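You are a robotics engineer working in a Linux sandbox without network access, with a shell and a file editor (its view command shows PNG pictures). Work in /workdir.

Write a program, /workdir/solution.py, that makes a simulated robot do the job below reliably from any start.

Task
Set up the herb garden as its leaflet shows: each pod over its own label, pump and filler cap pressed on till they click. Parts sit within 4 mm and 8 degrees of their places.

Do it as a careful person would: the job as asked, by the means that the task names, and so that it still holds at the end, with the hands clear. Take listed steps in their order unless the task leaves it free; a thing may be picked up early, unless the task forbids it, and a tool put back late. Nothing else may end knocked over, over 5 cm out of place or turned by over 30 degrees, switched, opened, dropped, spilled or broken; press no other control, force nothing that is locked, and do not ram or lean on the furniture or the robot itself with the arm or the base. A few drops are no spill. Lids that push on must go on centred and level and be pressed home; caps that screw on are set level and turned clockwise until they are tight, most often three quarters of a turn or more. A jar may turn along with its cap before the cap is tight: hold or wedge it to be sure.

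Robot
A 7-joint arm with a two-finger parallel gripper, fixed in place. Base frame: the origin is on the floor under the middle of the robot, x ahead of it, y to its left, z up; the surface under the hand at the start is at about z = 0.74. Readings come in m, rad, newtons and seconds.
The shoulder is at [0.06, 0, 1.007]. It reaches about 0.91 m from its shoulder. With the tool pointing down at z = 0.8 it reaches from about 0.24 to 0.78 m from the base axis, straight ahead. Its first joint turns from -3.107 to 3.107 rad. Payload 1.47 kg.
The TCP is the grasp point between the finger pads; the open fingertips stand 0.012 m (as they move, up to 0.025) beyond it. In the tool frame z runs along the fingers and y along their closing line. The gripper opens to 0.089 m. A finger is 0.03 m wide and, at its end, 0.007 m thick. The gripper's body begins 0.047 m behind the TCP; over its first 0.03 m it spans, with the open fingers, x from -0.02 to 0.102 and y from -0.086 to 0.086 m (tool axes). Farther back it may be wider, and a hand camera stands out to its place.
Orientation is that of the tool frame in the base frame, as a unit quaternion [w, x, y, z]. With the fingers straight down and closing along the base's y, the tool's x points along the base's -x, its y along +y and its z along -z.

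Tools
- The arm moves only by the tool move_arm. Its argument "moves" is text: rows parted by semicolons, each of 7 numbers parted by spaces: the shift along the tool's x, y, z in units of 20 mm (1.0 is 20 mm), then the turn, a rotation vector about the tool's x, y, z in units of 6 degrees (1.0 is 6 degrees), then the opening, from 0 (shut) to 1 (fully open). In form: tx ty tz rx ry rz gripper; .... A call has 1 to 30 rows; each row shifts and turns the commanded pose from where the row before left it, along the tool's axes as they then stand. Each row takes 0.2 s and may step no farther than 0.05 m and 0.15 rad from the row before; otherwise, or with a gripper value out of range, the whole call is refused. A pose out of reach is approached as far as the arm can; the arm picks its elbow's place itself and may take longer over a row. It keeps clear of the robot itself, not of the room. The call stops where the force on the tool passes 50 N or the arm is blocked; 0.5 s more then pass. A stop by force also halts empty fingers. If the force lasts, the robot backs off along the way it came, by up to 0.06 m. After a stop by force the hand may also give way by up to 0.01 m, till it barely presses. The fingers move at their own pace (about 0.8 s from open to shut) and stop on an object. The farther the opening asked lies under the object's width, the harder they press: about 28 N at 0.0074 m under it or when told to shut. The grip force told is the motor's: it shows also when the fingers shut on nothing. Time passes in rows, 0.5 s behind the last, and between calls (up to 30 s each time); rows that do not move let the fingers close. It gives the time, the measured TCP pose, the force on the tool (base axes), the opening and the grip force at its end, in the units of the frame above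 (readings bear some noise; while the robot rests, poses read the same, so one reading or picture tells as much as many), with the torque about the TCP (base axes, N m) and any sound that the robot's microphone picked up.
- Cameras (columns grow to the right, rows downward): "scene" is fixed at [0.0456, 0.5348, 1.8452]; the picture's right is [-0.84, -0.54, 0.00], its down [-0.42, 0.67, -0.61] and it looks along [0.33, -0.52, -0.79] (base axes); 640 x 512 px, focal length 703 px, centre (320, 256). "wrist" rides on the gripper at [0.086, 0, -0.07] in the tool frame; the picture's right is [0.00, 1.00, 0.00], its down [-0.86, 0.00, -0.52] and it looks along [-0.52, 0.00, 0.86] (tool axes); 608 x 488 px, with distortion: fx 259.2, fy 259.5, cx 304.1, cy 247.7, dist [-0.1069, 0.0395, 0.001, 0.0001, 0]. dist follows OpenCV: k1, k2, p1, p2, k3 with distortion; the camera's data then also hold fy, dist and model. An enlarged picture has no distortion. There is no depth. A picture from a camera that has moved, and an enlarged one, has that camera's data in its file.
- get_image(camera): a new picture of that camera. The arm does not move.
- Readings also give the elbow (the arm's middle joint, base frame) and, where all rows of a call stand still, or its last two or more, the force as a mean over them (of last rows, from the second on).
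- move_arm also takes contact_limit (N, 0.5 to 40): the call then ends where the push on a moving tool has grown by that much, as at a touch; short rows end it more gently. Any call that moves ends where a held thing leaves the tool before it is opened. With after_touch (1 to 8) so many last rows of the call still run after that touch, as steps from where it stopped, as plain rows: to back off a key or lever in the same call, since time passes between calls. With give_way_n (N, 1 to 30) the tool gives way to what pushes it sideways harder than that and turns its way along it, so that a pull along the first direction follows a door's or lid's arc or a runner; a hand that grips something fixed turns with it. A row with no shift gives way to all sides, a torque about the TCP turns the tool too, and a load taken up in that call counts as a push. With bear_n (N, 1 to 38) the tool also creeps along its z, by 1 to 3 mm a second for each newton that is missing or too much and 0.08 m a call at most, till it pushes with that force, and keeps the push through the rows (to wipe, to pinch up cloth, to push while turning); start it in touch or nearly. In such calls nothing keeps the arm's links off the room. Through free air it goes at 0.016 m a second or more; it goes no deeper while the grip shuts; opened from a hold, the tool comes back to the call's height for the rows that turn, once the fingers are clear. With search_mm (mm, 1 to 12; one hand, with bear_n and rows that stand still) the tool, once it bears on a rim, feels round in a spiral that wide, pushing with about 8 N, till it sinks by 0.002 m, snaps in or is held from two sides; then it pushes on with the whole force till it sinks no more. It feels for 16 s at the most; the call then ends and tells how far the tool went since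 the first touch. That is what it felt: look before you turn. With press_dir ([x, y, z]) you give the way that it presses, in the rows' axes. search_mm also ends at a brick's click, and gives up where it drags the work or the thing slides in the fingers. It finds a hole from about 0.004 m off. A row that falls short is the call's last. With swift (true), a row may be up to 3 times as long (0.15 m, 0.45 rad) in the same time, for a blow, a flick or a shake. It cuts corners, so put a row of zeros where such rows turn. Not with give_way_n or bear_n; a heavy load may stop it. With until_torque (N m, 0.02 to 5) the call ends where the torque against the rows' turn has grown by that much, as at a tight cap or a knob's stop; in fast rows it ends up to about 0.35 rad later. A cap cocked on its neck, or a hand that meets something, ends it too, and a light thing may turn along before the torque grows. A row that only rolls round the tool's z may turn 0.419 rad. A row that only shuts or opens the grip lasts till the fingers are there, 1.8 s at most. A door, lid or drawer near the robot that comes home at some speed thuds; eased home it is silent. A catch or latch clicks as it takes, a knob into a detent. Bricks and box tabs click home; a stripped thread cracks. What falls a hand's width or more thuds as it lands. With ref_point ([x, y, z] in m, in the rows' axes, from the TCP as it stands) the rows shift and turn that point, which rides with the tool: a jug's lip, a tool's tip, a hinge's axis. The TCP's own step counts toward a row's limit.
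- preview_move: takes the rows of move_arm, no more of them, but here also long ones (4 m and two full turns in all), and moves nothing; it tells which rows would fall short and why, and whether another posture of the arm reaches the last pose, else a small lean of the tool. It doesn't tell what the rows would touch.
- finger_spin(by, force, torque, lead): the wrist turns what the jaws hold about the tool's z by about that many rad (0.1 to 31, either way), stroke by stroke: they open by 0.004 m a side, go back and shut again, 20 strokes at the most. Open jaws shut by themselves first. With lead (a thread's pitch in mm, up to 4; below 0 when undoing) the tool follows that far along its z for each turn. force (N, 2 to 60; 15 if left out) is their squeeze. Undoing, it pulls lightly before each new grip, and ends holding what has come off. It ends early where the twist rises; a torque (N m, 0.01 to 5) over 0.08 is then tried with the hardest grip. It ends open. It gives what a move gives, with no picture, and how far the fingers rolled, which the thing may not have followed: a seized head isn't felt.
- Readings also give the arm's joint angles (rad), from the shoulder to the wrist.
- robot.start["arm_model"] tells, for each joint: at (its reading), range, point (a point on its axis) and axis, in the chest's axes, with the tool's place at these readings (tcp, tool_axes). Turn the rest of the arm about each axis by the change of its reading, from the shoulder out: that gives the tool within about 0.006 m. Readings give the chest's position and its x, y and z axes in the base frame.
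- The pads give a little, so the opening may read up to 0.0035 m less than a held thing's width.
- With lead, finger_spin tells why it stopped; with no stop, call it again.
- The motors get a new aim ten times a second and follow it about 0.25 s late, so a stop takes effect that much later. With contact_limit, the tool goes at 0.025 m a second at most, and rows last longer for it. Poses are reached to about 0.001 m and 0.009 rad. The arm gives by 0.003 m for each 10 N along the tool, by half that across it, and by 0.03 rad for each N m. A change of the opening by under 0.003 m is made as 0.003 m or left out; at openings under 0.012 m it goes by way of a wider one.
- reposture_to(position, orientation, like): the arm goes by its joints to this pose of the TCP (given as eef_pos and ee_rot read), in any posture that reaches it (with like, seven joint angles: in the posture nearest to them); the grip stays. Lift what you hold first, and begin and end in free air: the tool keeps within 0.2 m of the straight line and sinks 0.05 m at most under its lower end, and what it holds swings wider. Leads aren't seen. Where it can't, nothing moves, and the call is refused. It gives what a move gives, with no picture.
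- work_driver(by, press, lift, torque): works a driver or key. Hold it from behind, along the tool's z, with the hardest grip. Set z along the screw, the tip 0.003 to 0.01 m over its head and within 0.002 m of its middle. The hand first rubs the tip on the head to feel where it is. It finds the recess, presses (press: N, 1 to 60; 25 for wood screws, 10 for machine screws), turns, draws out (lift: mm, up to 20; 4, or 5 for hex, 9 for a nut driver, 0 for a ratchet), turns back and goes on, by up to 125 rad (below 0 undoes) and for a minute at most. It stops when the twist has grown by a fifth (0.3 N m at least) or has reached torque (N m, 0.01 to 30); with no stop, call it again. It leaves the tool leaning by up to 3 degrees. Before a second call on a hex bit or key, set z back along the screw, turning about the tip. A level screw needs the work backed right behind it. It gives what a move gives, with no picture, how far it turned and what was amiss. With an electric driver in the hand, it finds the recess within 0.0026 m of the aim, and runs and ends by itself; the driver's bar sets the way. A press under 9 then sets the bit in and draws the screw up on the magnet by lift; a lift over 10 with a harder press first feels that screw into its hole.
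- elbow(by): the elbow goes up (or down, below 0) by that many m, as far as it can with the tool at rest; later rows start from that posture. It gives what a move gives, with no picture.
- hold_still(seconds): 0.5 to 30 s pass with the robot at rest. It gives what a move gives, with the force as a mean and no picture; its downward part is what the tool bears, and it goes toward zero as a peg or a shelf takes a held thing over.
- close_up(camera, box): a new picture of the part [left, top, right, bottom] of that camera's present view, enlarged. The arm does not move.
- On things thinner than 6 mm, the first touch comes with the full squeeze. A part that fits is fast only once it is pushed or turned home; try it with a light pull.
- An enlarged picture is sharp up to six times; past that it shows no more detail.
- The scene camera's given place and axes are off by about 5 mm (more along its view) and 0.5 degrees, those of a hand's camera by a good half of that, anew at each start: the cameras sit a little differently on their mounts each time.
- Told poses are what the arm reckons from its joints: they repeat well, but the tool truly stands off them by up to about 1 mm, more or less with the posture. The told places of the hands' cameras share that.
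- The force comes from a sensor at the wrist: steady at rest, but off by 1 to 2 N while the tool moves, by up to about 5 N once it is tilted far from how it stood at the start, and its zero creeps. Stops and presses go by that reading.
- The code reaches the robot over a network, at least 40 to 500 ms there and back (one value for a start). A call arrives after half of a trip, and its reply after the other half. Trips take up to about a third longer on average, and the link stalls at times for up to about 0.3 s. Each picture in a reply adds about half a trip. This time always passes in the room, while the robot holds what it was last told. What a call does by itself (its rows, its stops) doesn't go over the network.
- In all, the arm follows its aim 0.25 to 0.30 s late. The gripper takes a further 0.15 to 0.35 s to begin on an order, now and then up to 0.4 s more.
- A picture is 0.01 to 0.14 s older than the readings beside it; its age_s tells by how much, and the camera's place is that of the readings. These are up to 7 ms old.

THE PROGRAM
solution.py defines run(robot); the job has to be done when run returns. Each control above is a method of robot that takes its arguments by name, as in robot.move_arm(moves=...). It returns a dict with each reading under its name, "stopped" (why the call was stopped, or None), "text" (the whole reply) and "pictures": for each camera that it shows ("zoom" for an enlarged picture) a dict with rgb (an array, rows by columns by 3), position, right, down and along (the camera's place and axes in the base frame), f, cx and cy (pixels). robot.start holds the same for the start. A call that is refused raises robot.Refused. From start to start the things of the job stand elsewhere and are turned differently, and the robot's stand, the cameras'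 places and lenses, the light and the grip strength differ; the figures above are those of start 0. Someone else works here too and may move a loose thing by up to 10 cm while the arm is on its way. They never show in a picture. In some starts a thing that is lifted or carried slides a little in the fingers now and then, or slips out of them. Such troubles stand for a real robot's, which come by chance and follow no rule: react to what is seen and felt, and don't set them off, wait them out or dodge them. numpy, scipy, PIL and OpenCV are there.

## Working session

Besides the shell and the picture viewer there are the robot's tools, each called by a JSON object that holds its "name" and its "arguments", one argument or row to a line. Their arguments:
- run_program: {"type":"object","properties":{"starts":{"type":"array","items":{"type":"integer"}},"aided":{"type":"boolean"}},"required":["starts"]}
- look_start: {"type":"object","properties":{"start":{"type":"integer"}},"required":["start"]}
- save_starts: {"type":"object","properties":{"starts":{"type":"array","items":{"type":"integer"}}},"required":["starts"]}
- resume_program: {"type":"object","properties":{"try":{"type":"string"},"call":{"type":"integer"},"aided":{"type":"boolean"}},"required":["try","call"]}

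Start 0 reads:
time_s: 0.0
eef_pos: [0.2575, -0.4191, 1.0735]
ee_rot: [0.0, 0.0, 1.0, 0.0]
wrist_force: [0.0, 0.0, 0.0]
wrist_torque: [0.0, 0.0, 0.0]
width: 0.0888
gripper_force: 0.1
joint angles: [-1.131, -0.054, 0.002, 1.798, 0.0, 1.4, 2.011]
elbow: [0.0758, -0.0329, 1.3019]
chest position: [0.0001, -0.0, 1.007]
chest axes: [[1.0, -0.0002, 0.0], [0.0002, 1.0, 0.0], [0.0, 0.0, 1.0]]
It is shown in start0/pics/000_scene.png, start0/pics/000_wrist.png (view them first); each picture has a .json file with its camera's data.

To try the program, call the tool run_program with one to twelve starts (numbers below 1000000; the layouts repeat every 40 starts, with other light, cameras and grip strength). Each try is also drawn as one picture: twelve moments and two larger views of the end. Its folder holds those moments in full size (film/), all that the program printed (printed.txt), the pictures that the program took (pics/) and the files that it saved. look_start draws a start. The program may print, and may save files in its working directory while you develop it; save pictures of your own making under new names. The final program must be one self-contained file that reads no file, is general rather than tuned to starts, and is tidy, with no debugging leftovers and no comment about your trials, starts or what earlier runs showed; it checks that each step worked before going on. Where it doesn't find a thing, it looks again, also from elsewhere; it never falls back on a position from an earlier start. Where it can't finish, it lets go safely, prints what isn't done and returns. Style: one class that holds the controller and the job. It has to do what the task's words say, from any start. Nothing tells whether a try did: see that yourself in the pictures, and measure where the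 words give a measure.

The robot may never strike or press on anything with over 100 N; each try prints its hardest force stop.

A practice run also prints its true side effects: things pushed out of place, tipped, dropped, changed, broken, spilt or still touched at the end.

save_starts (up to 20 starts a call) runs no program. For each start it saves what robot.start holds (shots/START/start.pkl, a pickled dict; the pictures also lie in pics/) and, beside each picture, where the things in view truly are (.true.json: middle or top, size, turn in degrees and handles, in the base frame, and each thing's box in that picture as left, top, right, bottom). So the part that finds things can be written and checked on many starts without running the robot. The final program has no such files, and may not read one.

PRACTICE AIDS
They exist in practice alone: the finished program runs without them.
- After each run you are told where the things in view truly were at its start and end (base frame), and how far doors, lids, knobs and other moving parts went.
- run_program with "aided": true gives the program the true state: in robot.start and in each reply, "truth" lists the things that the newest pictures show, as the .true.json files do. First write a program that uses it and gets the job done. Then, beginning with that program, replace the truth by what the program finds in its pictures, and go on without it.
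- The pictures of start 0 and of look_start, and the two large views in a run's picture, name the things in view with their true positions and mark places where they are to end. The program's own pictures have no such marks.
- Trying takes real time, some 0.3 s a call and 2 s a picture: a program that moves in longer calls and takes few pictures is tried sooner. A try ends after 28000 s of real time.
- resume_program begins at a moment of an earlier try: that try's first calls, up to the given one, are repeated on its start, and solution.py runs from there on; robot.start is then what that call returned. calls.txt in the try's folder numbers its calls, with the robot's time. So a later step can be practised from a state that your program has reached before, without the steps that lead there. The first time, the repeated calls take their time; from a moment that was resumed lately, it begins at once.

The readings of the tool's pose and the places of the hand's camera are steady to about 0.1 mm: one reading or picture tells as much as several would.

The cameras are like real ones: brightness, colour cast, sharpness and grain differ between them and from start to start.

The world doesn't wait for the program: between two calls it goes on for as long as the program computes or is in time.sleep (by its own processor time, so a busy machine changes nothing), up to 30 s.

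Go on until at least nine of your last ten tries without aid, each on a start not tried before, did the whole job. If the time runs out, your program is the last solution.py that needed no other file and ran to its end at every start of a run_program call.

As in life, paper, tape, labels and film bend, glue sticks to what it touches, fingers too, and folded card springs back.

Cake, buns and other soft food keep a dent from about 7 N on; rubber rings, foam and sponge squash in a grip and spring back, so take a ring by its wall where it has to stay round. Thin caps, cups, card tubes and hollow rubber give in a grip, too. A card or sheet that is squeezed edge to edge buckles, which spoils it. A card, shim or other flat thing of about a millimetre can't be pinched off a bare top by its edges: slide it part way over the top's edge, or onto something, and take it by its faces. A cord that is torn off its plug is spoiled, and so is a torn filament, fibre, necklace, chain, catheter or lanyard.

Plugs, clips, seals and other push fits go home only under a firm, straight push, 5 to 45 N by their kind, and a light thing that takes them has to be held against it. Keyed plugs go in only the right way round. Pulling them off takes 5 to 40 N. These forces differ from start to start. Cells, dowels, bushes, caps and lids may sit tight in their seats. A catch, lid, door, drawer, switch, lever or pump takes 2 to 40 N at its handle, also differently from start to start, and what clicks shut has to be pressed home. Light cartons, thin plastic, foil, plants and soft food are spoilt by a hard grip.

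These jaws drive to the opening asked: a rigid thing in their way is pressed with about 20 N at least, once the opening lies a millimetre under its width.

```bash
cd /workdir; ls -laR . | head -50; cat start0/pics/*.json; nproc; free -g; python3 -V; pip list 2>/dev/null
```

```text
.:
total 16
drwxr-xr-x  4 agent agent 4096 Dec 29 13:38 .
drwxr-xr-x 22 root  root  4096 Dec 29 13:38 ..
drwxr-xr-x  2 agent agent 4096 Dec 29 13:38 pics
drwxr-xr-x  3 agent agent 4096 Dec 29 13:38 start0

./pics:
total 8
drwxr-xr-x 2 agent agent 4096 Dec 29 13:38 .
drwxr-xr-x 4 agent agent 4096 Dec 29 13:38 ..

./start0:
total 12
drwxr-xr-x 3 agent agent 4096 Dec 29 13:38 .
drwxr-xr-x 4 agent agent 4096 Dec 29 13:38 ..
drwxr-xr-x 2 agent agent 4096 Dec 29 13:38 pics

./start0/pics:
total 1020
drwxr-xr-x 2 agent agent   4096 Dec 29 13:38 .
drwxr-xr-x 3 agent agent   4096 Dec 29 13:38 ..
-rw-r--r-- 1 agent agent    199 Jan  1  1970 000_scene.json
-rw-r--r-- 1 agent agent 607666 Jan  1  1970 000_scene.png
-rw-r--r-- 1 agent agent    273 Jan  1  1970 000_wrist.json
-rw-r--r-- 1 agent agent 415402 Jan  1  1970 000_wrist.png
{"position": [0.0456, 0.5348, 1.8452], "right": [-0.8436, -0.5369, 0.0], "down": [-0.4236, 0.6655, -0.6145], "along": [0.3299, -0.5184, -0.7889], "f": 703.4, "cx": 320.0, "cy": 256.0, "age_s": 0.052}{"position": [0.1713, -0.4185, 1.1431], "right": [-0.0009, 1.0, 0.0019], "down": [0.8554, -0.0002, 0.5179], "along": [0.5179, 0.002, -0.8554], "f": 259.2, "cx": 304.1, "cy": 247.7, "fy": 259.5, "dist": [-0.1069, 0.0395, 0.001, 0.0001, 0], "model": "radial", "age_s": 0.039}2
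               total        used        free      shared  buff/cache   available
Mem:               3           0           3           0           0           3
Swap:              0           0           0
Python 3.13.15
```

View /workdir/start0/pics/000_scene.png

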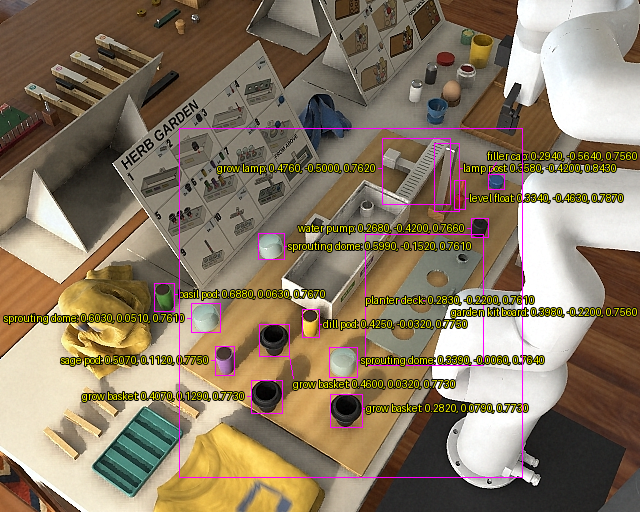

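View /workdir/start0/pics/000_wrist.png

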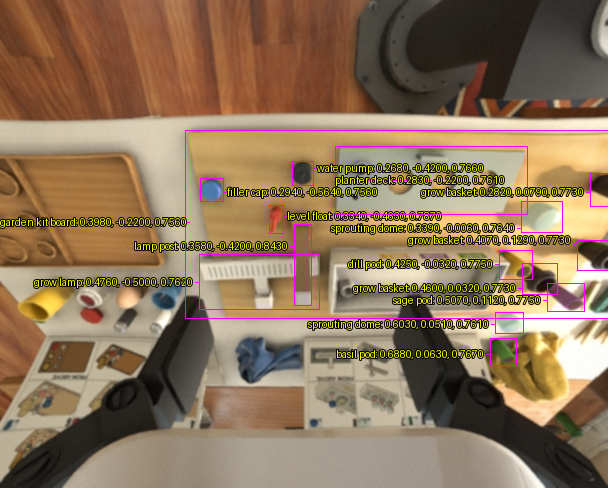

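{"name": "save_starts", "arguments": {
  "starts": [0,1,2,3,4,5,6,7,8,9,10,11,12,13,14,15,16,17,18,19]
}}

```text
shots/0: start.pkl, pics/000_scene.true.json, pics/000_wrist.true.json
shots/1: start.pkl, pics/000_scene.true.json, pics/000_wrist.true.json
shots/2: start.pkl, pics/000_scene.true.json, pics/000_wrist.true.json
shots/3: start.pkl, pics/000_scene.true.json, pics/000_wrist.true.json
shots/4: start.pkl, pics/000_scene.true.json, pics/000_wrist.true.json
shots/5: start.pkl, pics/000_scene.true.json, pics/000_wrist.true.json
shots/6: start.pkl, pics/000_scene.true.json, pics/000_wrist.true.json
shots/7: start.pkl, pics/000_scene.true.json, pics/000_wrist.true.json
shots/8: start.pkl, pics/000_scene.true.json, pics/000_wrist.true.json
shots/9: start.pkl, pics/000_scene.true.json, pics/000_wrist.true.json
shots/10: start.pkl, pics/000_scene.true.json, pics/000_wrist.true.json
shots/11: start.pkl, pics/000_scene.true.json, pics/000_wrist.true.json
shots/12: start.pkl, pics/000_scene.true.json, pics/000_wrist.true.json
shots/13: start.pkl, pics/000_scene.true.json, pics/000_wrist.true.json
shots/14: start.pkl, pics/000_scene.true.json, pics/000_wrist.true.json
shots/15: start.pkl, pics/000_scene.true.json, pics/000_wrist.true.json
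shots/16: start.pkl, pics/000_scene.true.json, pics/000_wrist.true.json
shots/17: start.pkl, pics/000_scene.true.json, pics/000_wrist.true.json
shots/18: start.pkl, pics/000_scene.true.json, pics/000_wrist.true.json
shots/19: start.pkl, pics/000_scene.true.json, pics/000_wrist.true.json
```

```bash
cd /workdir; cat > solution.py <<'EOF'
import numpy as np
from PIL import Image
def run(robot):
    print({k:(v if k!='pictures' else list(v)) for k,v in robot.start.items()})
    for i,b in enumerate([[110,40,330,290],[110,110,230,230],[190,50,310,170],[140,180,260,300],[210,120,330,240],[270,170,420,320],[360,120,520,250],[360,230,500,360],[140,220,380,440]]):
        r=robot.close_up(camera='scene',box=b)
        print({k:(v if k!='rgb' else v.shape) for k,v in r['pictures']['zoom'].items()})
    print(r['text'])
EOF
```

```text
(no output)
```

{"name": "run_program", "arguments": {
  "starts": [0],
  "aided": true
}}

```text
start 0: the program ran to its end; ended at 1 s after 9 calls; force stops 0; side effects: none; picture: runs/002_start0/film.png
truly, at the start (base frame, m): level float middle [0.334, -0.463, 0.787], turned -95.0 degrees; planter deck middle [0.283, -0.22, 0.761], turned -90.0 degrees; grow basket middle [0.282, 0.079, 0.773], turned 87.0 degrees; basil pod middle [0.688, 0.063, 0.767], turned -116.0 degrees; sprouting dome middle [0.339, -0.006, 0.764], turned 19.0 degrees; grow basket middle [0.407, 0.129, 0.773], turned -1.0 degrees; sage pod middle [0.507, 0.112, 0.775], turned 5.0 degrees; sprouting dome middle [0.599, -0.152, 0.761], turned -101.0 degrees; grow basket middle [0.46, 0.032, 0.773], turned 168.0 degrees; dill pod middle [0.425, -0.032, 0.775], turned 153.0 degrees; sprouting dome middle [0.603, 0.051, 0.761], turned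 62.0 degrees; lamp post middle [0.358, -0.42, 0.843], turned -90.0 degrees; grow lamp middle [0.476, -0.5, 0.762], turned -87.0 degrees; water pump middle [0.268, -0.42, 0.766], turned -90.0 degrees; filler cap middle [0.294, -0.564, 0.756], turned 55.0 degrees; garden kit board middle [0.398, -0.22, 0.756], turned -90.0 degrees
truly, at the end (base frame, m): level float middle [0.334, -0.463, 0.787], turned -95.0 degrees; planter deck middle [0.283, -0.22, 0.761], turned -90.0 degrees; grow basket middle [0.282, 0.079, 0.773], turned 87.0 degrees; basil pod middle [0.688, 0.063, 0.767], turned -116.0 degrees; sprouting dome middle [0.339, -0.006, 0.764], turned 19.0 degrees; grow basket middle [0.407, 0.129, 0.773], turned -1.0 degrees; sage pod middle [0.507, 0.112, 0.775], turned 5.0 degrees; sprouting dome middle [0.599, -0.152, 0.761], turned -101.0 degrees; grow basket middle [0.46, 0.032, 0.773], turned 168.0 degrees; dill pod middle [0.425, -0.032, 0.775], turned 153.0 degrees; sprouting dome middle [0.603, 0.051, 0.761], turned 62.0 degrees; lamp post middle [0.358, -0.42, 0.843], turned -90.0 degrees; grow lamp middle [0.476, -0.5, 0.762], turned -87.0 degrees; water pump middle [0.268, -0.42, 0.766], turned -90.0 degrees; filler cap middle [0.294, -0.564, 0.756], turned 55.0 degrees; garden kit board middle [0.398, -0.22, 0.756], turned -90.0 degrees
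e, False, False], 'tcp': [0.2575, -0.4188, 0.0664], 'tool_axes': [[-1.0, 0.0001, 0.0001], [0.0001, 1.0, 0.0007], [-0.0001, 0.0007, -1.0]]}}
{'position': array([0.0456, 0.5348, 1.8452]), 'right': array([-0.8436, -0.5369,  0.    ]), 'down': array([-0.4236,  0.6655, -0.6145]), 'along': array([ 0.3299, -0.5184, -0.7889]), 'f': 1440.5, 'cx': 524.8, 'cy': 442.4, 'age_s': 0.055, 'rgb': (512, 640, 3)}
{'position': array([0.0456, 0.5348, 1.8452]), 'right': array([-0.8436, -0.5369,  0.    ]), 'down': array([-0.4236,  0.6655, -0.6145]), 'along': array([ 0.3299, -0.5184, -0.7889]), 'f': 3001.0, 'cx': 960.0, 'cy': 622.9, 'age_s': 0.052, 'rgb': (512, 640, 3)}
{'position': array([0.0456, 0.5348, 1.8452]), 'right': array([-0.8436, -0.5369,  0.    ]), 'down': array([-0.4236,  0.6655, -0.6145]), 'along': array([ 0.3299, -0.5184, -0.7889]), 'f': 3001.0, 'cx': 618.7, 'cy': 878.9, 'age_s': 0.048, 'rgb': (512, 640, 3)}
{'position': array([0.0456, 0.5348, 1.8452]), 'right': array([-0.8436, -0.5369,  0.    ]), 'down': array([-0.4236,  0.6655, -0.6145]), 'along': array([ 0.3299, -0.5184, -0.7889]), 'f': 3001.0, 'cx': 832.0, 'cy': 324.3, 'age_s': 0.045, 'rgb': (512, 640, 3)}
{'position': array([0.0456, 0.5348, 1.8452]), 'right': array([-0.8436, -0.5369,  0.    ]), 'down': array([-0.4236,  0.6655, -0.6145]), 'along': array([ 0.3299, -0.5184, -0.7889]), 'f': 3001.0, 'cx': 533.3, 'cy': 580.3, 'age_s': 0.041, 'rgb': (512, 640, 3)}
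{'position': array([0.0456, 0.5348, 1.8452]), 'right': array([-0.8436, -0.5369,  0.    ]), 'down': array([-0.4236,  0.6655, -0.6145]), 'along': array([ 0.3299, -0.5184, -0.7889]), 'f': 2400.8, 'cx': 234.7, 'cy': 293.5, 'age_s': 0.038, 'rgb': (512, 640, 3)}
{'position': array([0.0456, 0.5348, 1.8452]), 'right': array([-0.8436, -0.5369,  0.    ]), 'down': array([-0.4236,  0.6655, -0.6145]), 'along': array([ 0.3299, -0.5184, -0.7889]), 'f': 2770.1, 'cx': -152.6, 'cy': 535.6, 'age_s': 0.045, 'rgb': (512, 640, 3)}
{'position': array([0.0456, 0.5348, 1.8452]), 'right': array([-0.8436, -0.5369,  0.    ]), 'down': array([-0.4236,  0.6655, -0.6145]), 'along': array([ 0.3299, -0.5184, -0.7889]), 'f': 2770.1, 'cx': -113.2, 'cy': 102.4, 'age_s': 0.041, 'rgb': (512, 640, 3)}
{'position': array([0.0456, 0.5348, 1.8452]), 'right': array([-0.8436, -0.5369,  0.    ]), 'down': array([-0.4236,  0.6655, -0.6145]), 'along': array([ 0.3299, -0.5184, -0.7889]), 'f': 1636.9, 'cx': 459.6, 'cy': 83.8, 'age_s': 0.048, 'rgb': (512, 640, 3)}
2.33 times; it has an f, cx and cy of its own
```

```bash
cd /workdir; ls -R runs shots/0; cat runs/002_start0/printed.txt | head -c 9000; echo; cat shots/0/pics/000_scene.true.json; cat runs/002_start0/calls.txt
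```

```text
runs:
002_start0

runs/002_start0:
calls.txt
film
film.png
pics
printed.txt
solution.py

runs/002_start0/film:
00_0s.png
01_0s.png
02_0s.png
03_0s.png
04_0s.png
05_0s.png
06_1s.png
07_1s.png
08_1s.png
09_1s.png
10_1s.png
11_1s.png

runs/002_start0/pics:
000_scene.json
000_scene.png
000_wrist.json
000_wrist.png
001_zoom.json
001_zoom.png
002_zoom.json
002_zoom.png
003_zoom.json
003_zoom.png
004_zoom.json
004_zoom.png
005_zoom.json
005_zoom.png
006_zoom.json
006_zoom.png
007_zoom.json
007_zoom.png
008_zoom.json
008_zoom.png
009_zoom.json
009_zoom.png

shots/0:
pics
start.pkl

shots/0/pics:
000_scene.json
000_scene.png
000_scene.true.json
000_wrist.json
000_wrist.png
000_wrist.true.json
{'stopped': None, 'text': 'time_s: 0.0\neef_pos: [0.2575, -0.4191, 1.0735]\nee_rot: [0.0, 0.0, 1.0, 0.0]\nwrist_force: [0.0, 0.0, 0.0]\nwrist_torque: [0.0, 0.0, 0.0]\nwidth: 0.0888\ngripper_force: 0.1\njoint angles: [-1.131, -0.054, 0.002, 1.798, 0.0, 1.4, 2.011]\nelbow: [0.0758, -0.0329, 1.3019]\nchest position: [0.0001, -0.0, 1.007]\nchest axes: [[1.0, -0.0002, 0.0], [0.0002, 1.0, 0.0], [0.0, 0.0, 1.0]]', 'time_s': 0.0, 'eef_pos': [0.2575, -0.4191, 1.0735], 'ee_rot': [0.0, 0.0, 1.0, 0.0], 'wrist_force': [0.0, 0.0, 0.0], 'wrist_torque': [0.0, 0.0, 0.0], 'width': 0.0888, 'gripper_force': 0.1, 'joint angles': [-1.131, -0.054, 0.002, 1.798, 0.0, 1.4, 2.011], 'elbow': [0.0758, -0.0329, 1.3019], 'chest position': [0.0001, -0.0, 1.007], 'chest axes': [[1.0, -0.0002, 0.0], [0.0002, 1.0, 0.0], [0.0, 0.0, 1.0]], 'truth': [{'name': 'level float', 'centre': [0.334, -0.463, 0.787], 'size': [0.02, 0.02, 0.078], 'yaw': -95.0, 'tilt': 0, 'foot_top_z': [0.748, 0.826]}, {'name': 'planter deck', 'centre': [0.283, -0.22, 0.761], 'size': [0.291, 0.101, 0.026], 'yaw': -90.0, 'tilt': 0, 'foot_top_z':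 [0.748, 0.774]}, {'name': 'grow basket', 'centre': [0.282, 0.079, 0.773], 'size': [0.052, 0.052, 0.05], 'yaw': 87.0, 'tilt': 0, 'foot_top_z': [0.748, 0.798]}, {'name': 'basil pod', 'centre': [0.688, 0.063, 0.767], 'size': [0.03, 0.03, 0.055], 'yaw': -116.0, 'tilt': 0, 'foot_top_z': [0.74, 0.795]}, {'name': 'sprouting dome', 'centre': [0.339, -0.006, 0.764], 'size': [0.048, 0.048, 0.031], 'yaw': 19.0, 'tilt': 0, 'foot_top_z': [0.748, 0.779]}, {'name': 'grow basket', 'centre': [0.407, 0.129, 0.773], 'size': [0.052, 0.052, 0.05], 'yaw': -1.0, 'tilt': 0, 'foot_top_z': [0.748, 0.798]}, {'name': 'sage pod', 'centre': [0.507, 0.112, 0.775], 'size': [0.03, 0.03, 0.055], 'yaw': 5.0, 'tilt': 0, 'foot_top_z': [0.748, 0.803]}, {'name': 'sprouting dome', 'centre': [0.599, -0.152, 0.761], 'size': [0.048, 0.048, 0.031], 'yaw': -101.0, 'tilt': 15, 'foot_top_z': [0.739, 0.784]}, {'name': 'grow basket', 'centre': [0.46, 0.032, 0.773], 'size': [0.052, 0.052, 0.05], 'yaw': 168.0, 'tilt': 0, 'foot_top_z': [0.748, 0.798]}, {'name': 'dill pod', 'centre': [0.425, -0.032, 0.775], 'size': [0.03, 0.03, 0.055], 'yaw': 153.0, 'tilt': 0, 'foot_top_z': [0.748, 0.803]}, {'name': 'sprouting dome', 'centre': [0.603, 0.051, 0.761], 'size': [0.048, 0.048, 0.031], 'yaw': 62.0, 'tilt': 13, 'foot_top_z': [0.738, 0.783]}, {'name': 'lamp post', 'centre': [0.358, -0.42, 0.843], 'size': [0.018, 0.018, 0.19], 'yaw': -90.0, 'tilt': 0, 'foot_top_z': [0.748, 0.938]}, {'name': 'grow lamp', 'centre': [0.476, -0.5, 0.762], 'size': [0.22, 0.108, 0.028], 'yaw': -87.0, 'tilt': 0, 'foot_top_z': [0.748, 0.776]}, {'name': 'water pump', 'centre': [0.268, -0.42, 0.766], 'size': [0.03, 0.03, 0.036], 'yaw': -90.0, 'tilt': 0, 'foot_top_z': [0.748, 0.784]}, {'name': 'filler cap', 'centre': [0.294, -0.564, 0.756], 'size': [0.032, 0.032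, 0.016], 'yaw': 55.0, 'tilt': 0, 'foot_top_z': [0.748, 0.764]}, {'name': 'garden kit board', 'centre': [0.398, -0.22, 0.756], 'size': [0.74, 0.38, 0.032], 'yaw': -90.0, 'tilt': 0, 'foot_top_z': [0.74, 0.772]}], 'pictures': ['scene', 'wrist'], 'arm_model': {'at': [-1.13167, -0.05428, 0.0014, 1.79682, 0.00017, 1.39958, 2.01132], 'range': [[-3.05433, 3.05433], [-2.02458, 2.05949], [-3.05433, 3.05433], [-0.05236, 3.15905], [-3.05433, 3.05433], [-1.65806, 3.10669], [-3.05433, 3.05433]], 'point': [[0.06, 0.0, 0.0], [0.06, 0.0, 0.0], [0.0532, 0.0144, 0.2926], [0.0756, -0.033, 0.2954], [0.2252, -0.3503, 0.3132], [0.2252, -0.3503, 0.3132], [0.2576, -0.4189, 0.2162]], 'axis': [[0.0, 0.0, 1.0], [0.9051, 0.4252, 0.0], [-0.0231, 0.0491, 0.9985], [0.9045, 0.4264, -0.0001], [0.4201, -0.8912, -0.171], [0.9045, 0.4264, 0.0002], [-0.0001, 0.0007, -1.0]], 'slides': [False, False, False, False, False, False, False], 'tcp': [0.2575, -0.4188, 0.0664], 'tool_axes': [[-1.0, 0.0001, 0.0001], [0.0001, 1.0, 0.0007], [-0.0001, 0.0007, -1.0]]}}
{'position': array([0.0456, 0.5348, 1.8452]), 'right': array([-0.8436, -0.5369,  0.    ]), 'down': array([-0.4236,  0.6655, -0.6145]), 'along': array([ 0.3299, -0.5184, -0.7889]), 'f': 1440.5, 'cx': 524.8, 'cy': 442.4, 'age_s': 0.055, 'rgb': (512, 640, 3)}
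{'position': array([0.0456, 0.5348, 1.8452]), 'right': array([-0.8436, -0.5369,  0.    ]), 'down': array([-0.4236,  0.6655, -0.6145]), 'along': array([ 0.3299, -0.5184, -0.7889]), 'f': 3001.0, 'cx': 960.0, 'cy': 622.9, 'age_s': 0.052, 'rgb': (512, 640, 3)}
{'position': array([0.0456, 0.5348, 1.8452]), 'right': array([-0.8436, -0.5369,  0.    ]), 'down': array([-0.4236,  0.6655, -0.6145]), 'along': array([ 0.3299, -0.5184, -0.7889]), 'f': 3001.0, 'cx': 618.7, 'cy': 878.9, 'age_s': 0.048, 'rgb': (512, 640, 3)}
{'position': array([0.0456, 0.5348, 1.8452]), 'right': array([-0.8436, -0.5369,  0.    ]), 'down': array([-0.4236,  0.6655, -0.6145]), 'along': array([ 0.3299, -0.5184, -0.7889]), 'f': 3001.0, 'cx': 832.0, 'cy': 324.3, 'age_s': 0.045, 'rgb': (512, 640, 3)}
{'position': array([0.0456, 0.5348, 1.8452]), 'right': array([-0.8436, -0.5369,  0.    ]), 'down': array([-0.4236,  0.6655, -0.6145]), 'along': array([ 0.3299, -0.5184, -0.7889]), 'f': 3001.0, 'cx': 533.3, 'cy': 580.3, 'age_s': 0.041, 'rgb': (512, 640, 3)}
{'position': array([0.0456, 0.5348, 1.8452]), 'right': array([-0.8436, -0.5369,  0.    ]), 'down': array([-0.4236,  0.6655, -0.6145]), 'along': array([ 0.3299, -0.5184, -0.7889]), 'f': 2400.8, 'cx': 234.7, 'cy': 293.5, 'age_s': 0.038, 'rgb': (512, 640, 3)}
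{'position': array([0.0456, 0.5348, 1.8452]), 'right': array([-0.8436, -0.5369,  0.    ]), 'down': array([-0.4236,  0.6655, -0.6145]), 'along': array([ 0.3299, -0.5184, -0.7889]), 'f': 2770.1, 'cx': -152.6, 'cy': 535.6, 'age_s': 0.045, 'rgb': (512, 640, 3)}
{'position': array([0.0456, 0.5348, 1.8452]), 'right': array([-0.8436, -0.5369,  0.    ]), 'down': array([-0.4236,  0.6655, -0.6145]), 'along': array([ 0.3299, -0.5184, -0.7889]), 'f': 2770.1, 'cx': -113.2, 'cy': 102.4, 'age_s': 0.041, 'rgb': (512, 640, 3)}
{'position': array([0.0456, 0.5348, 1.8452]), 'right': array([-0.8436, -0.5369,  0.    ]), 'down': array([-0.4236,  0.6655, -0.6145]), 'along': array([ 0.3299, -0.5184, -0.7889]), 'f': 1636.9, 'cx': 459.6, 'cy': 83.8, 'age_s': 0.048, 'rgb': (512, 640, 3)}
2.33 times; it has an f, cx and cy of its own

{"time_s": 0.0, "things": [{"name": "level float", "centre": [0.334, -0.463, 0.787], "size": [0.02, 0.02, 0.078], "yaw": -95.0, "tilt": 0, "foot_top_z": [0.748, 0.826], "box": [454, 180, 465, 209]}, {"name": "planter deck", "centre": [0.283, -0.22, 0.761], "size": [0.291, 0.101, 0.026], "yaw": -90.0, "tilt": 0, "foot_top_z": [0.748, 0.774], "box": [365, 234, 483, 365]}, {"name": "grow basket", "centre": [0.282, 0.079, 0.773], "size": [0.052, 0.052, 0.05], "yaw": 87.0, "tilt": 0, "foot_top_z": [0.748, 0.798], "box": [330, 394, 362, 427]}, {"name": "basil pod", "centre": [0.688, 0.063, 0.767], "size": [0.03, 0.03, 0.055], "yaw": -116.0, "tilt": 0, "foot_top_z": [0.74, 0.795], "box": [154, 283, 174, 311]}, {"name": "sprouting dome", "centre": [0.339, -0.006, 0.764], "size": [0.048, 0.048, 0.031], "yaw": 19.0, "tilt": 0, "foot_top_z": [0.748, 0.779], "box": [329, 347, 357, 377]}, {"name": "grow basket", "centre": [0.407, 0.129, 0.773], "size": [0.052, 0.052, 0.05], "yaw":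 -1.0, "tilt": 0, "foot_top_z": [0.748, 0.798], "box": [251, 380, 282, 413]}, {"name": "sage pod", "centre": [0.507, 0.112, 0.775], "size": [0.03, 0.03, 0.055], "yaw": 5.0, "tilt": 0, "foot_top_z": [0.748, 0.803], "box": [215, 346, 234, 375]}, {"name": "sprouting dome", "centre": [0.599, -0.152, 0.761], "size": [0.048, 0.048, 0.031], "yaw": -101.0, "tilt": 15, "foot_top_z": [0.739, 0.784], "box": [258, 233, 284, 259]}, {"name": "grow basket", "centre": [0.46, 0.032, 0.773], "size": [0.052, 0.052, 0.05], "yaw": 168.0, "tilt": 0, "foot_top_z": [0.748, 0.798], "box": [259, 324, 289, 356]}, {"name": "dill pod", "centre": [0.425, -0.032, 0.775], "size": [0.03, 0.03, 0.055], "yaw": 153.0, "tilt": 0, "foot_top_z": [0.748, 0.803], "box": [302, 309, 319, 337]}, {"name": "sprouting dome", "centre": [0.603, 0.051, 0.761], "size": [0.048, 0.048, 0.031], "yaw": 62.0, "tilt": 13, "foot_top_z": [0.738, 0.783], "box": [191, 303, 220, 332]}, {"name": "lamp post", "centre": [0.358, -0.42, 0.843], "size": [0.018, 0.018, 0.19], "yaw": -90.0, "tilt": 0, "foot_top_z": [0.748, 0.938], "box": [434, 143, 459, 211]}, {"name": "grow lamp", "centre": [0.476, -0.5, 0.762], "size": [0.22, 0.108, 0.028], "yaw": -87.0, "tilt": 0, "foot_top_z": [0.748, 0.776], "box": [382, 138, 450, 204]}, {"name": "water pump", "centre": [0.268, -0.42, 0.766], "size": [0.03, 0.03, 0.036], "yaw": -90.0, "tilt": 0, "foot_top_z": [0.748, 0.784], "box": [471, 218, 488, 237]}, {"name": "filler cap", "centre": [0.294, -0.564, 0.756], "size": [0.032, 0.032, 0.016], "yaw": 55.0, "tilt": 0, "foot_top_z": [0.748, 0.764], "box": [488, 174, 504, 189]}, {"name": "garden kit board", "centre": [0.398, -0.22, 0.756], "size": [0.74, 0.38, 0.032], "yaw": -90.0, "tilt": 0, "foot_top_z": [0.74, 0.772], "box": [179, 128, 522, 477]}]}1 0.1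 s close_up
2 0.2 s close_up
3 0.3 s close_up
4 0.5 s close_up
5 0.6 s close_up
6 0.7 s close_up
7 0.9 s close_up
8 1.0 s close_up
9 1.1 s close_up
```

View /workdir/runs/002_start0/pics/001_zoom.png

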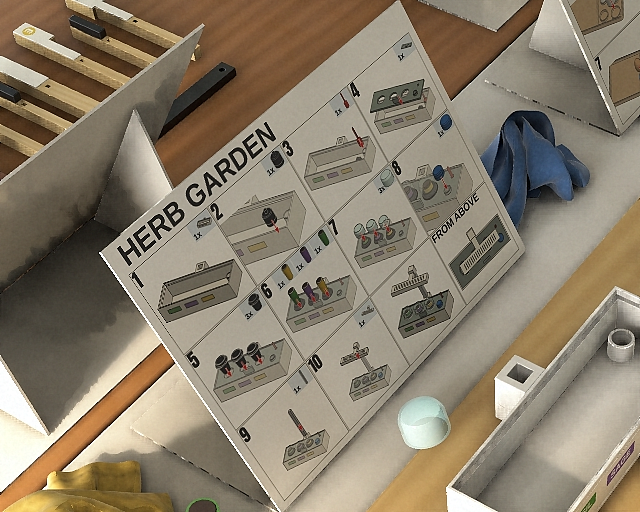

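View /workdir/runs/002_start0/pics/002_zoom.png

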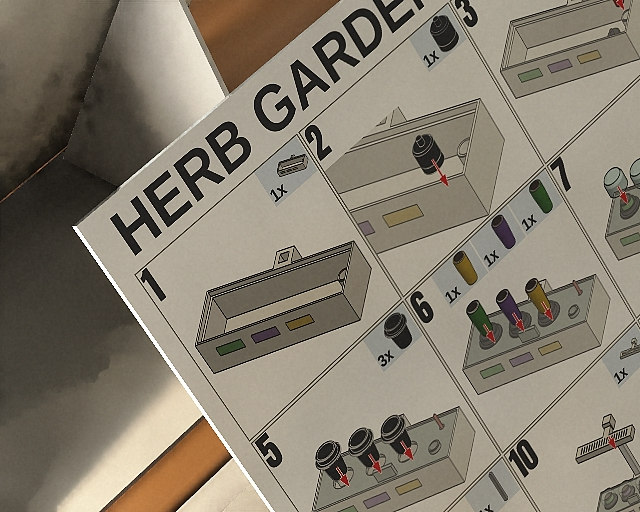

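View /workdir/runs/002_start0/pics/003_zoom.png

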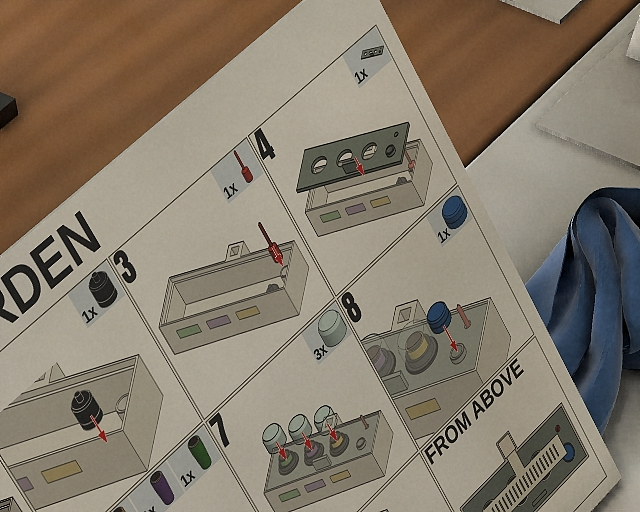

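View /workdir/runs/002_start0/pics/004_zoom.png

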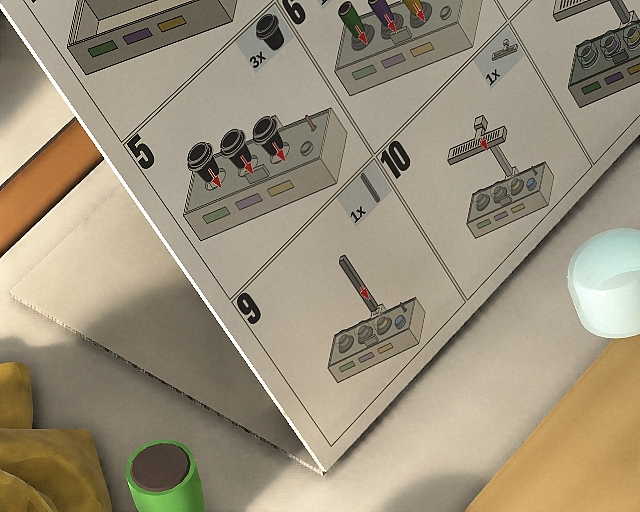

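View /workdir/runs/002_start0/pics/005_zoom.png

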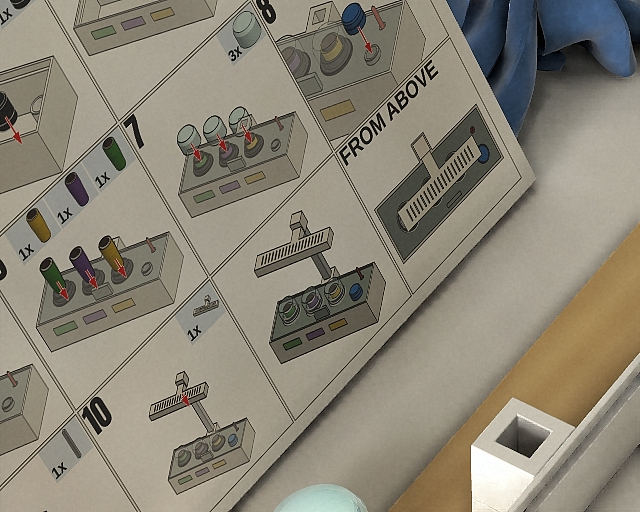

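View /workdir/runs/002_start0/pics/006_zoom.png

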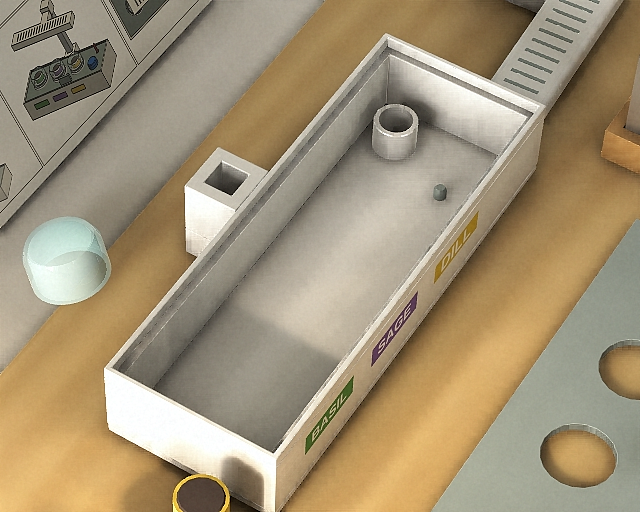

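View /workdir/runs/002_start0/pics/007_zoom.png

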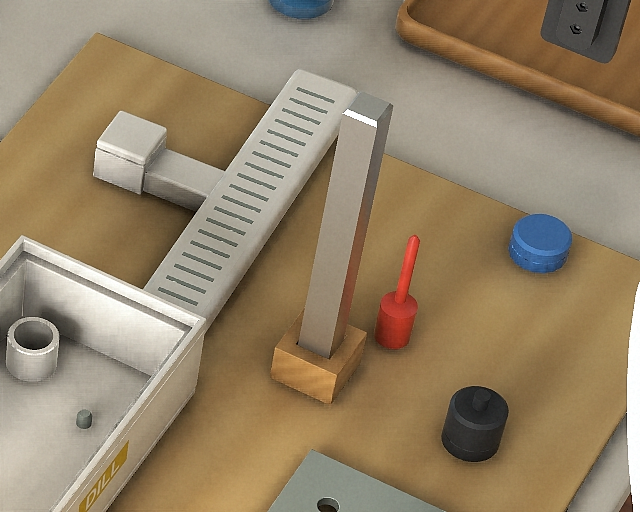

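View /workdir/runs/002_start0/pics/008_zoom.png

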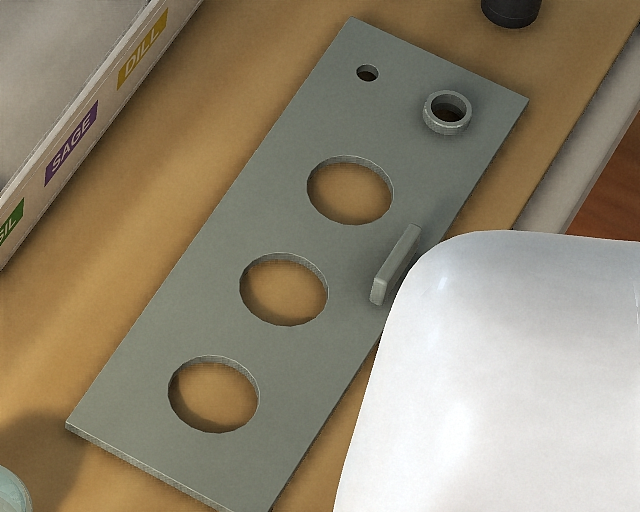

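View /workdir/runs/002_start0/pics/009_zoom.png

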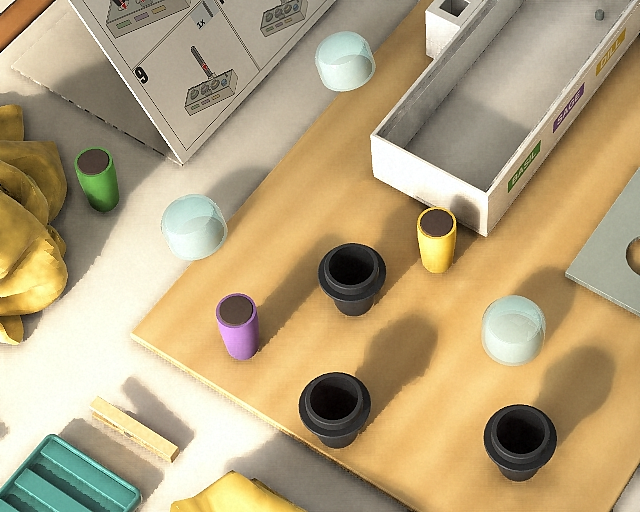

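View /workdir/runs/002_start0/film.png

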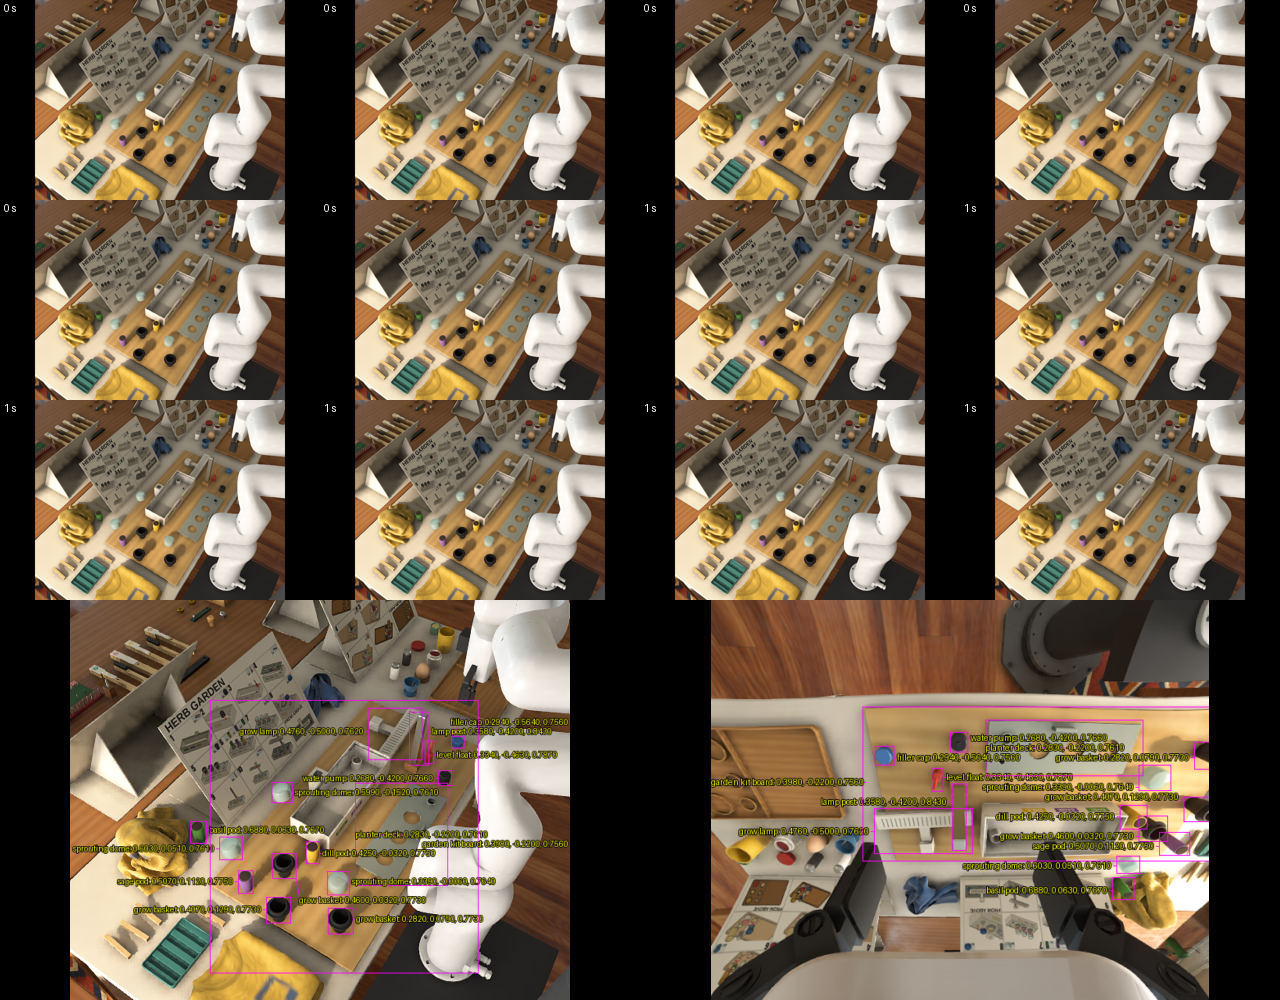

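```bash
cd /workdir; cat > /tmp/m.py <<'EOF'
import pickle,json,numpy as np
from PIL import Image
for g in range(5):
    im=Image.new('RGB',(1280,1024))
    for i in range(4):
        s=pickle.load(open(f'shots/{g*4+i}/start.pkl','rb'))
        im.paste(Image.fromarray(s['pictures']['scene']['rgb']),((i%2)*640,(i//2)*512))
    im.save(f'/tmp/sc{g}.png')
for k in range(20):
    s=pickle.load(open(f'shots/{k}/start.pkl','rb'))
    p=s['pictures']
    print(k,s['eef_pos'],s['ee_rot'],s['chest position'],'scene',p['scene']['position'],p['scene']['f'],p['scene']['rgb'].shape,'wrist',np.round(p['wrist']['position']-s['eef_pos'],4),p['wrist']['along'],p['wrist']['f'],p['wrist'].get('dist'),p['wrist']['rgb'].shape)
EOF
python3 /tmp/m.py
```

```text
0 [0.2575, -0.4191, 1.0735] [0.0, 0.0, 1.0, 0.0] [0.0001, -0.0, 1.007] scene [0.0456 0.5348 1.8452] 703.4 (512, 640, 3) wrist [-0.0862  0.0006  0.0696] [ 0.5179  0.002  -0.8554] 259.2 [-1.069e-01  3.950e-02  1.000e-03  1.000e-04  0.000e+00] (488, 608, 3)
1 [0.3762, -0.1097, 1.0869] [0.0, 0.0, 1.0, 0.0] [0.0001, 0.0, 1.0069] scene [-0.0334 -0.8995  1.3928] 632.4 (512, 640, 3) wrist [-0.0863 -0.0001  0.07  ] [ 5.156e-01  6.000e-04 -8.568e-01] 259.2 [-1.069e-01  3.950e-02  1.000e-03  1.000e-04  0.000e+00] (488, 608, 3)
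2 [0.4003, 0.1418, 1.0406] [0.0, 0.001, 1.0, 0.0] [-0.0001, 0.0001, 1.007] scene [ 0.2999 -0.6635  1.5923] 476.7 (512, 640, 3) wrist [-0.0863  0.0002  0.0701] [ 0.5185 -0.     -0.855 ] 259.2 [-1.069e-01  3.950e-02  1.000e-03  1.000e-04  0.000e+00] (488, 608, 3)
3 [0.3934, -0.2729, 1.0472] [0.0, 0.0, 1.0, 0.0] [-0.0001, -0.0001, 1.0071] scene [0.0413 0.6078 1.7435] 703.4 (512, 640, 3) wrist [-0.0863 -0.0004  0.0701] [ 5.168e-01  7.000e-04 -8.561e-01] 259.2 [-1.069e-01  3.950e-02  1.000e-03  1.000e-04  0.000e+00] (488, 608, 3)
4 [0.2926, -0.3526, 1.0086] [0.0, 0.001, 1.0, 0.0] [-0.0001, 0.0001, 1.007] scene [0.3359 0.5625 1.5165] 598.0 (512, 640, 3) wrist [-0.086  -0.0002  0.07  ] [ 5.162e-01  4.000e-04 -8.564e-01] 259.2 [-1.069e-01  3.950e-02  1.000e-03  1.000e-04  0.000e+00] (488, 608, 3)
5 [0.5337, -0.0146, 1.038] [0.0, 0.0, 1.0, 0.001] [0.0001, -0.0002, 1.0069] scene [ 0.0289 -0.7523  1.5481] 618.4 (512, 640, 3) wrist [-0.0861  0.0003  0.0699] [ 0.5174  0.0012 -0.8557] 259.2 [-1.069e-01  3.950e-02  1.000e-03  1.000e-04  0.000e+00] (488, 608, 3)
6 [0.4561, 0.0779, 1.0051] [0.0, 0.0, 1.0, 0.0] [-0.0001, -0.0001, 1.007] scene [ 0.1864 -0.7082  1.6546] 510.5 (512, 640, 3) wrist [-0.0864  0.      0.0699] [ 5.164e-01  5.000e-04 -8.564e-01] 259.2 [-1.069e-01  3.950e-02  1.000e-03  1.000e-04  0.000e+00] (488, 608, 3)
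7 [0.4806, -0.0891, 1.0947] [0.001, 0.0, 1.0, -0.001] [0.0, 0.0, 1.007] scene [0.0436 0.4225 1.6464] 627.5 (512, 640, 3) wrist [-0.0866  0.0003  0.0696] [ 0.5193 -0.002  -0.8545] 259.2 [-1.069e-01  3.950e-02  1.000e-03  1.000e-04  0.000e+00] (488, 608, 3)
8 [0.2266, -0.3996, 1.1005] [0.0, 0.0, 1.0, 0.0] [0.0002, 0.0002, 1.0071] scene [ 0.0445 -1.3035  1.5967] 703.4 (512, 640, 3) wrist [-0.0858 -0.0003  0.0698] [ 0.5151  0.0018 -0.8572] 259.2 [-1.069e-01  3.950e-02  1.000e-03  1.000e-04  0.000e+00] (488, 608, 3)
9 [0.4244, -0.0936, 1.0647] [0.0, 0.001, 1.0, 0.002] [0.0001, 0.0001, 1.007] scene [ 0.0449 -0.634   1.551 ] 522.1 (512, 640, 3) wrist [-0.0864 -0.0004  0.07  ] [ 0.5178  0.0013 -0.8556] 259.2 [-1.069e-01  3.950e-02  1.000e-03  1.000e-04  0.000e+00] (488, 608, 3)
10 [0.2005, -0.3115, 1.049] [0.001, 0.001, 1.0, -0.001] [-0.0001, -0.0, 1.007] scene [-0.0736  0.6271  1.7619] 703.4 (512, 640, 3) wrist [-0.0862  0.      0.0698] [ 0.5187 -0.0018 -0.8549] 259.2 [-1.069e-01  3.950e-02  1.000e-03  1.000e-04  0.000e+00] (488, 608, 3)
11 [0.2631, -0.4331, 1.0786] [-0.001, 0.001, 1.0, 0.001] [0.0, -0.0001, 1.0071] scene [0.3352 0.4923 1.4256] 621.1 (512, 640, 3) wrist [-0.0857  0.0001  0.0702] [ 0.5146  0.0015 -0.8574] 259.2 [-1.069e-01  3.950e-02  1.000e-03  1.000e-04  0.000e+00] (488, 608, 3)
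12 [0.4521, -0.2839, 1.0412] [0.001, 0.0, 1.0, 0.0] [0.0, 0.0002, 1.0071] scene [0.0422 0.5503 1.3669] 556.7 (512, 640, 3) wrist [-0.0861 -0.0001  0.0699] [ 5.177e-01 -2.000e-04 -8.556e-01] 259.2 [-1.069e-01  3.950e-02  1.000e-03  1.000e-04  0.000e+00] (488, 608, 3)
13 [0.4559, 0.0486, 1.0755] [0.0, 0.0, 1.0, 0.0] [0.0001, -0.0001, 1.007] scene [0.1979 0.6593 1.46  ] 608.5 (512, 640, 3) wrist [-0.0862 -0.0002  0.0696] [ 0.5179  0.0009 -0.8555] 259.2 [-1.069e-01  3.950e-02  1.000e-03  1.000e-04  0.000e+00] (488, 608, 3)
14 [0.3981, -0.2354, 1.0541] [0.0, -0.003, 1.0, -0.001] [-0.0001, -0.0002, 1.0071] scene [0.1456 0.4637 1.645 ] 563.5 (512, 640, 3) wrist [-0.0865 -0.0003  0.0699] [ 5.168e-01  3.000e-04 -8.561e-01] 259.2 [-1.069e-01  3.950e-02  1.000e-03  1.000e-04  0.000e+00] (488, 608, 3)
15 [0.4295, -0.2184, 1.055] [0.0, 0.001, 1.0, 0.0] [-0.0001, -0.0001, 1.0071] scene [-0.0652 -0.7151  1.5351] 518.6 (512, 640, 3) wrist [-0.0866  0.0001  0.0698] [ 0.5173 -0.0018 -0.8558] 259.2 [-1.069e-01  3.950e-02  1.000e-03  1.000e-04  0.000e+00] (488, 608, 3)
16 [0.2954, -0.401, 1.0469] [0.0, 0.0, 1.0, 0.0] [-0.0001, 0.0002, 1.0069] scene [0.0322 0.3858 1.639 ] 646.2 (512, 640, 3) wrist [-0.0865 -0.0004  0.0698] [ 5.159e-01 -3.000e-04 -8.566e-01] 259.2 [-1.069e-01  3.950e-02  1.000e-03  1.000e-04  0.000e+00] (488, 608, 3)
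17 [0.4483, -0.1274, 1.1101] [0.0, 0.0, 1.0, 0.0] [0.0001, 0.0001, 1.0069] scene [ 0.3122 -0.8664  1.6267] 543.1 (512, 640, 3) wrist [-0.0861  0.0001  0.0699] [ 5.17e-01  4.00e-04 -8.56e-01] 259.2 [-1.069e-01  3.950e-02  1.000e-03  1.000e-04  0.000e+00] (488, 608, 3)
18 [0.3777, 0.1629, 1.0973] [0.0, 0.0, 1.0, 0.0] [0.0001, -0.0, 1.007] scene [ 0.1068 -0.5991  1.5825] 547.9 (512, 640, 3) wrist [-0.0864  0.0001  0.0699] [ 5.168e-01 -8.000e-04 -8.561e-01] 259.2 [-1.069e-01  3.950e-02  1.000e-03  1.000e-04  0.000e+00] (488, 608, 3)
19 [0.3761, 0.0535, 1.0692] [0.002, 0.0, 1.0, 0.0] [0.0, -0.0, 1.0071] scene [-0.0637 -1.0061  1.6572] 703.4 (512, 640, 3) wrist [-0.0865  0.      0.0697] [ 5.189e-01  6.000e-04 -8.548e-01] 259.2 [-1.069e-01  3.950e-02  1.000e-03  1.000e-04  0.000e+00] (488, 608, 3)
```

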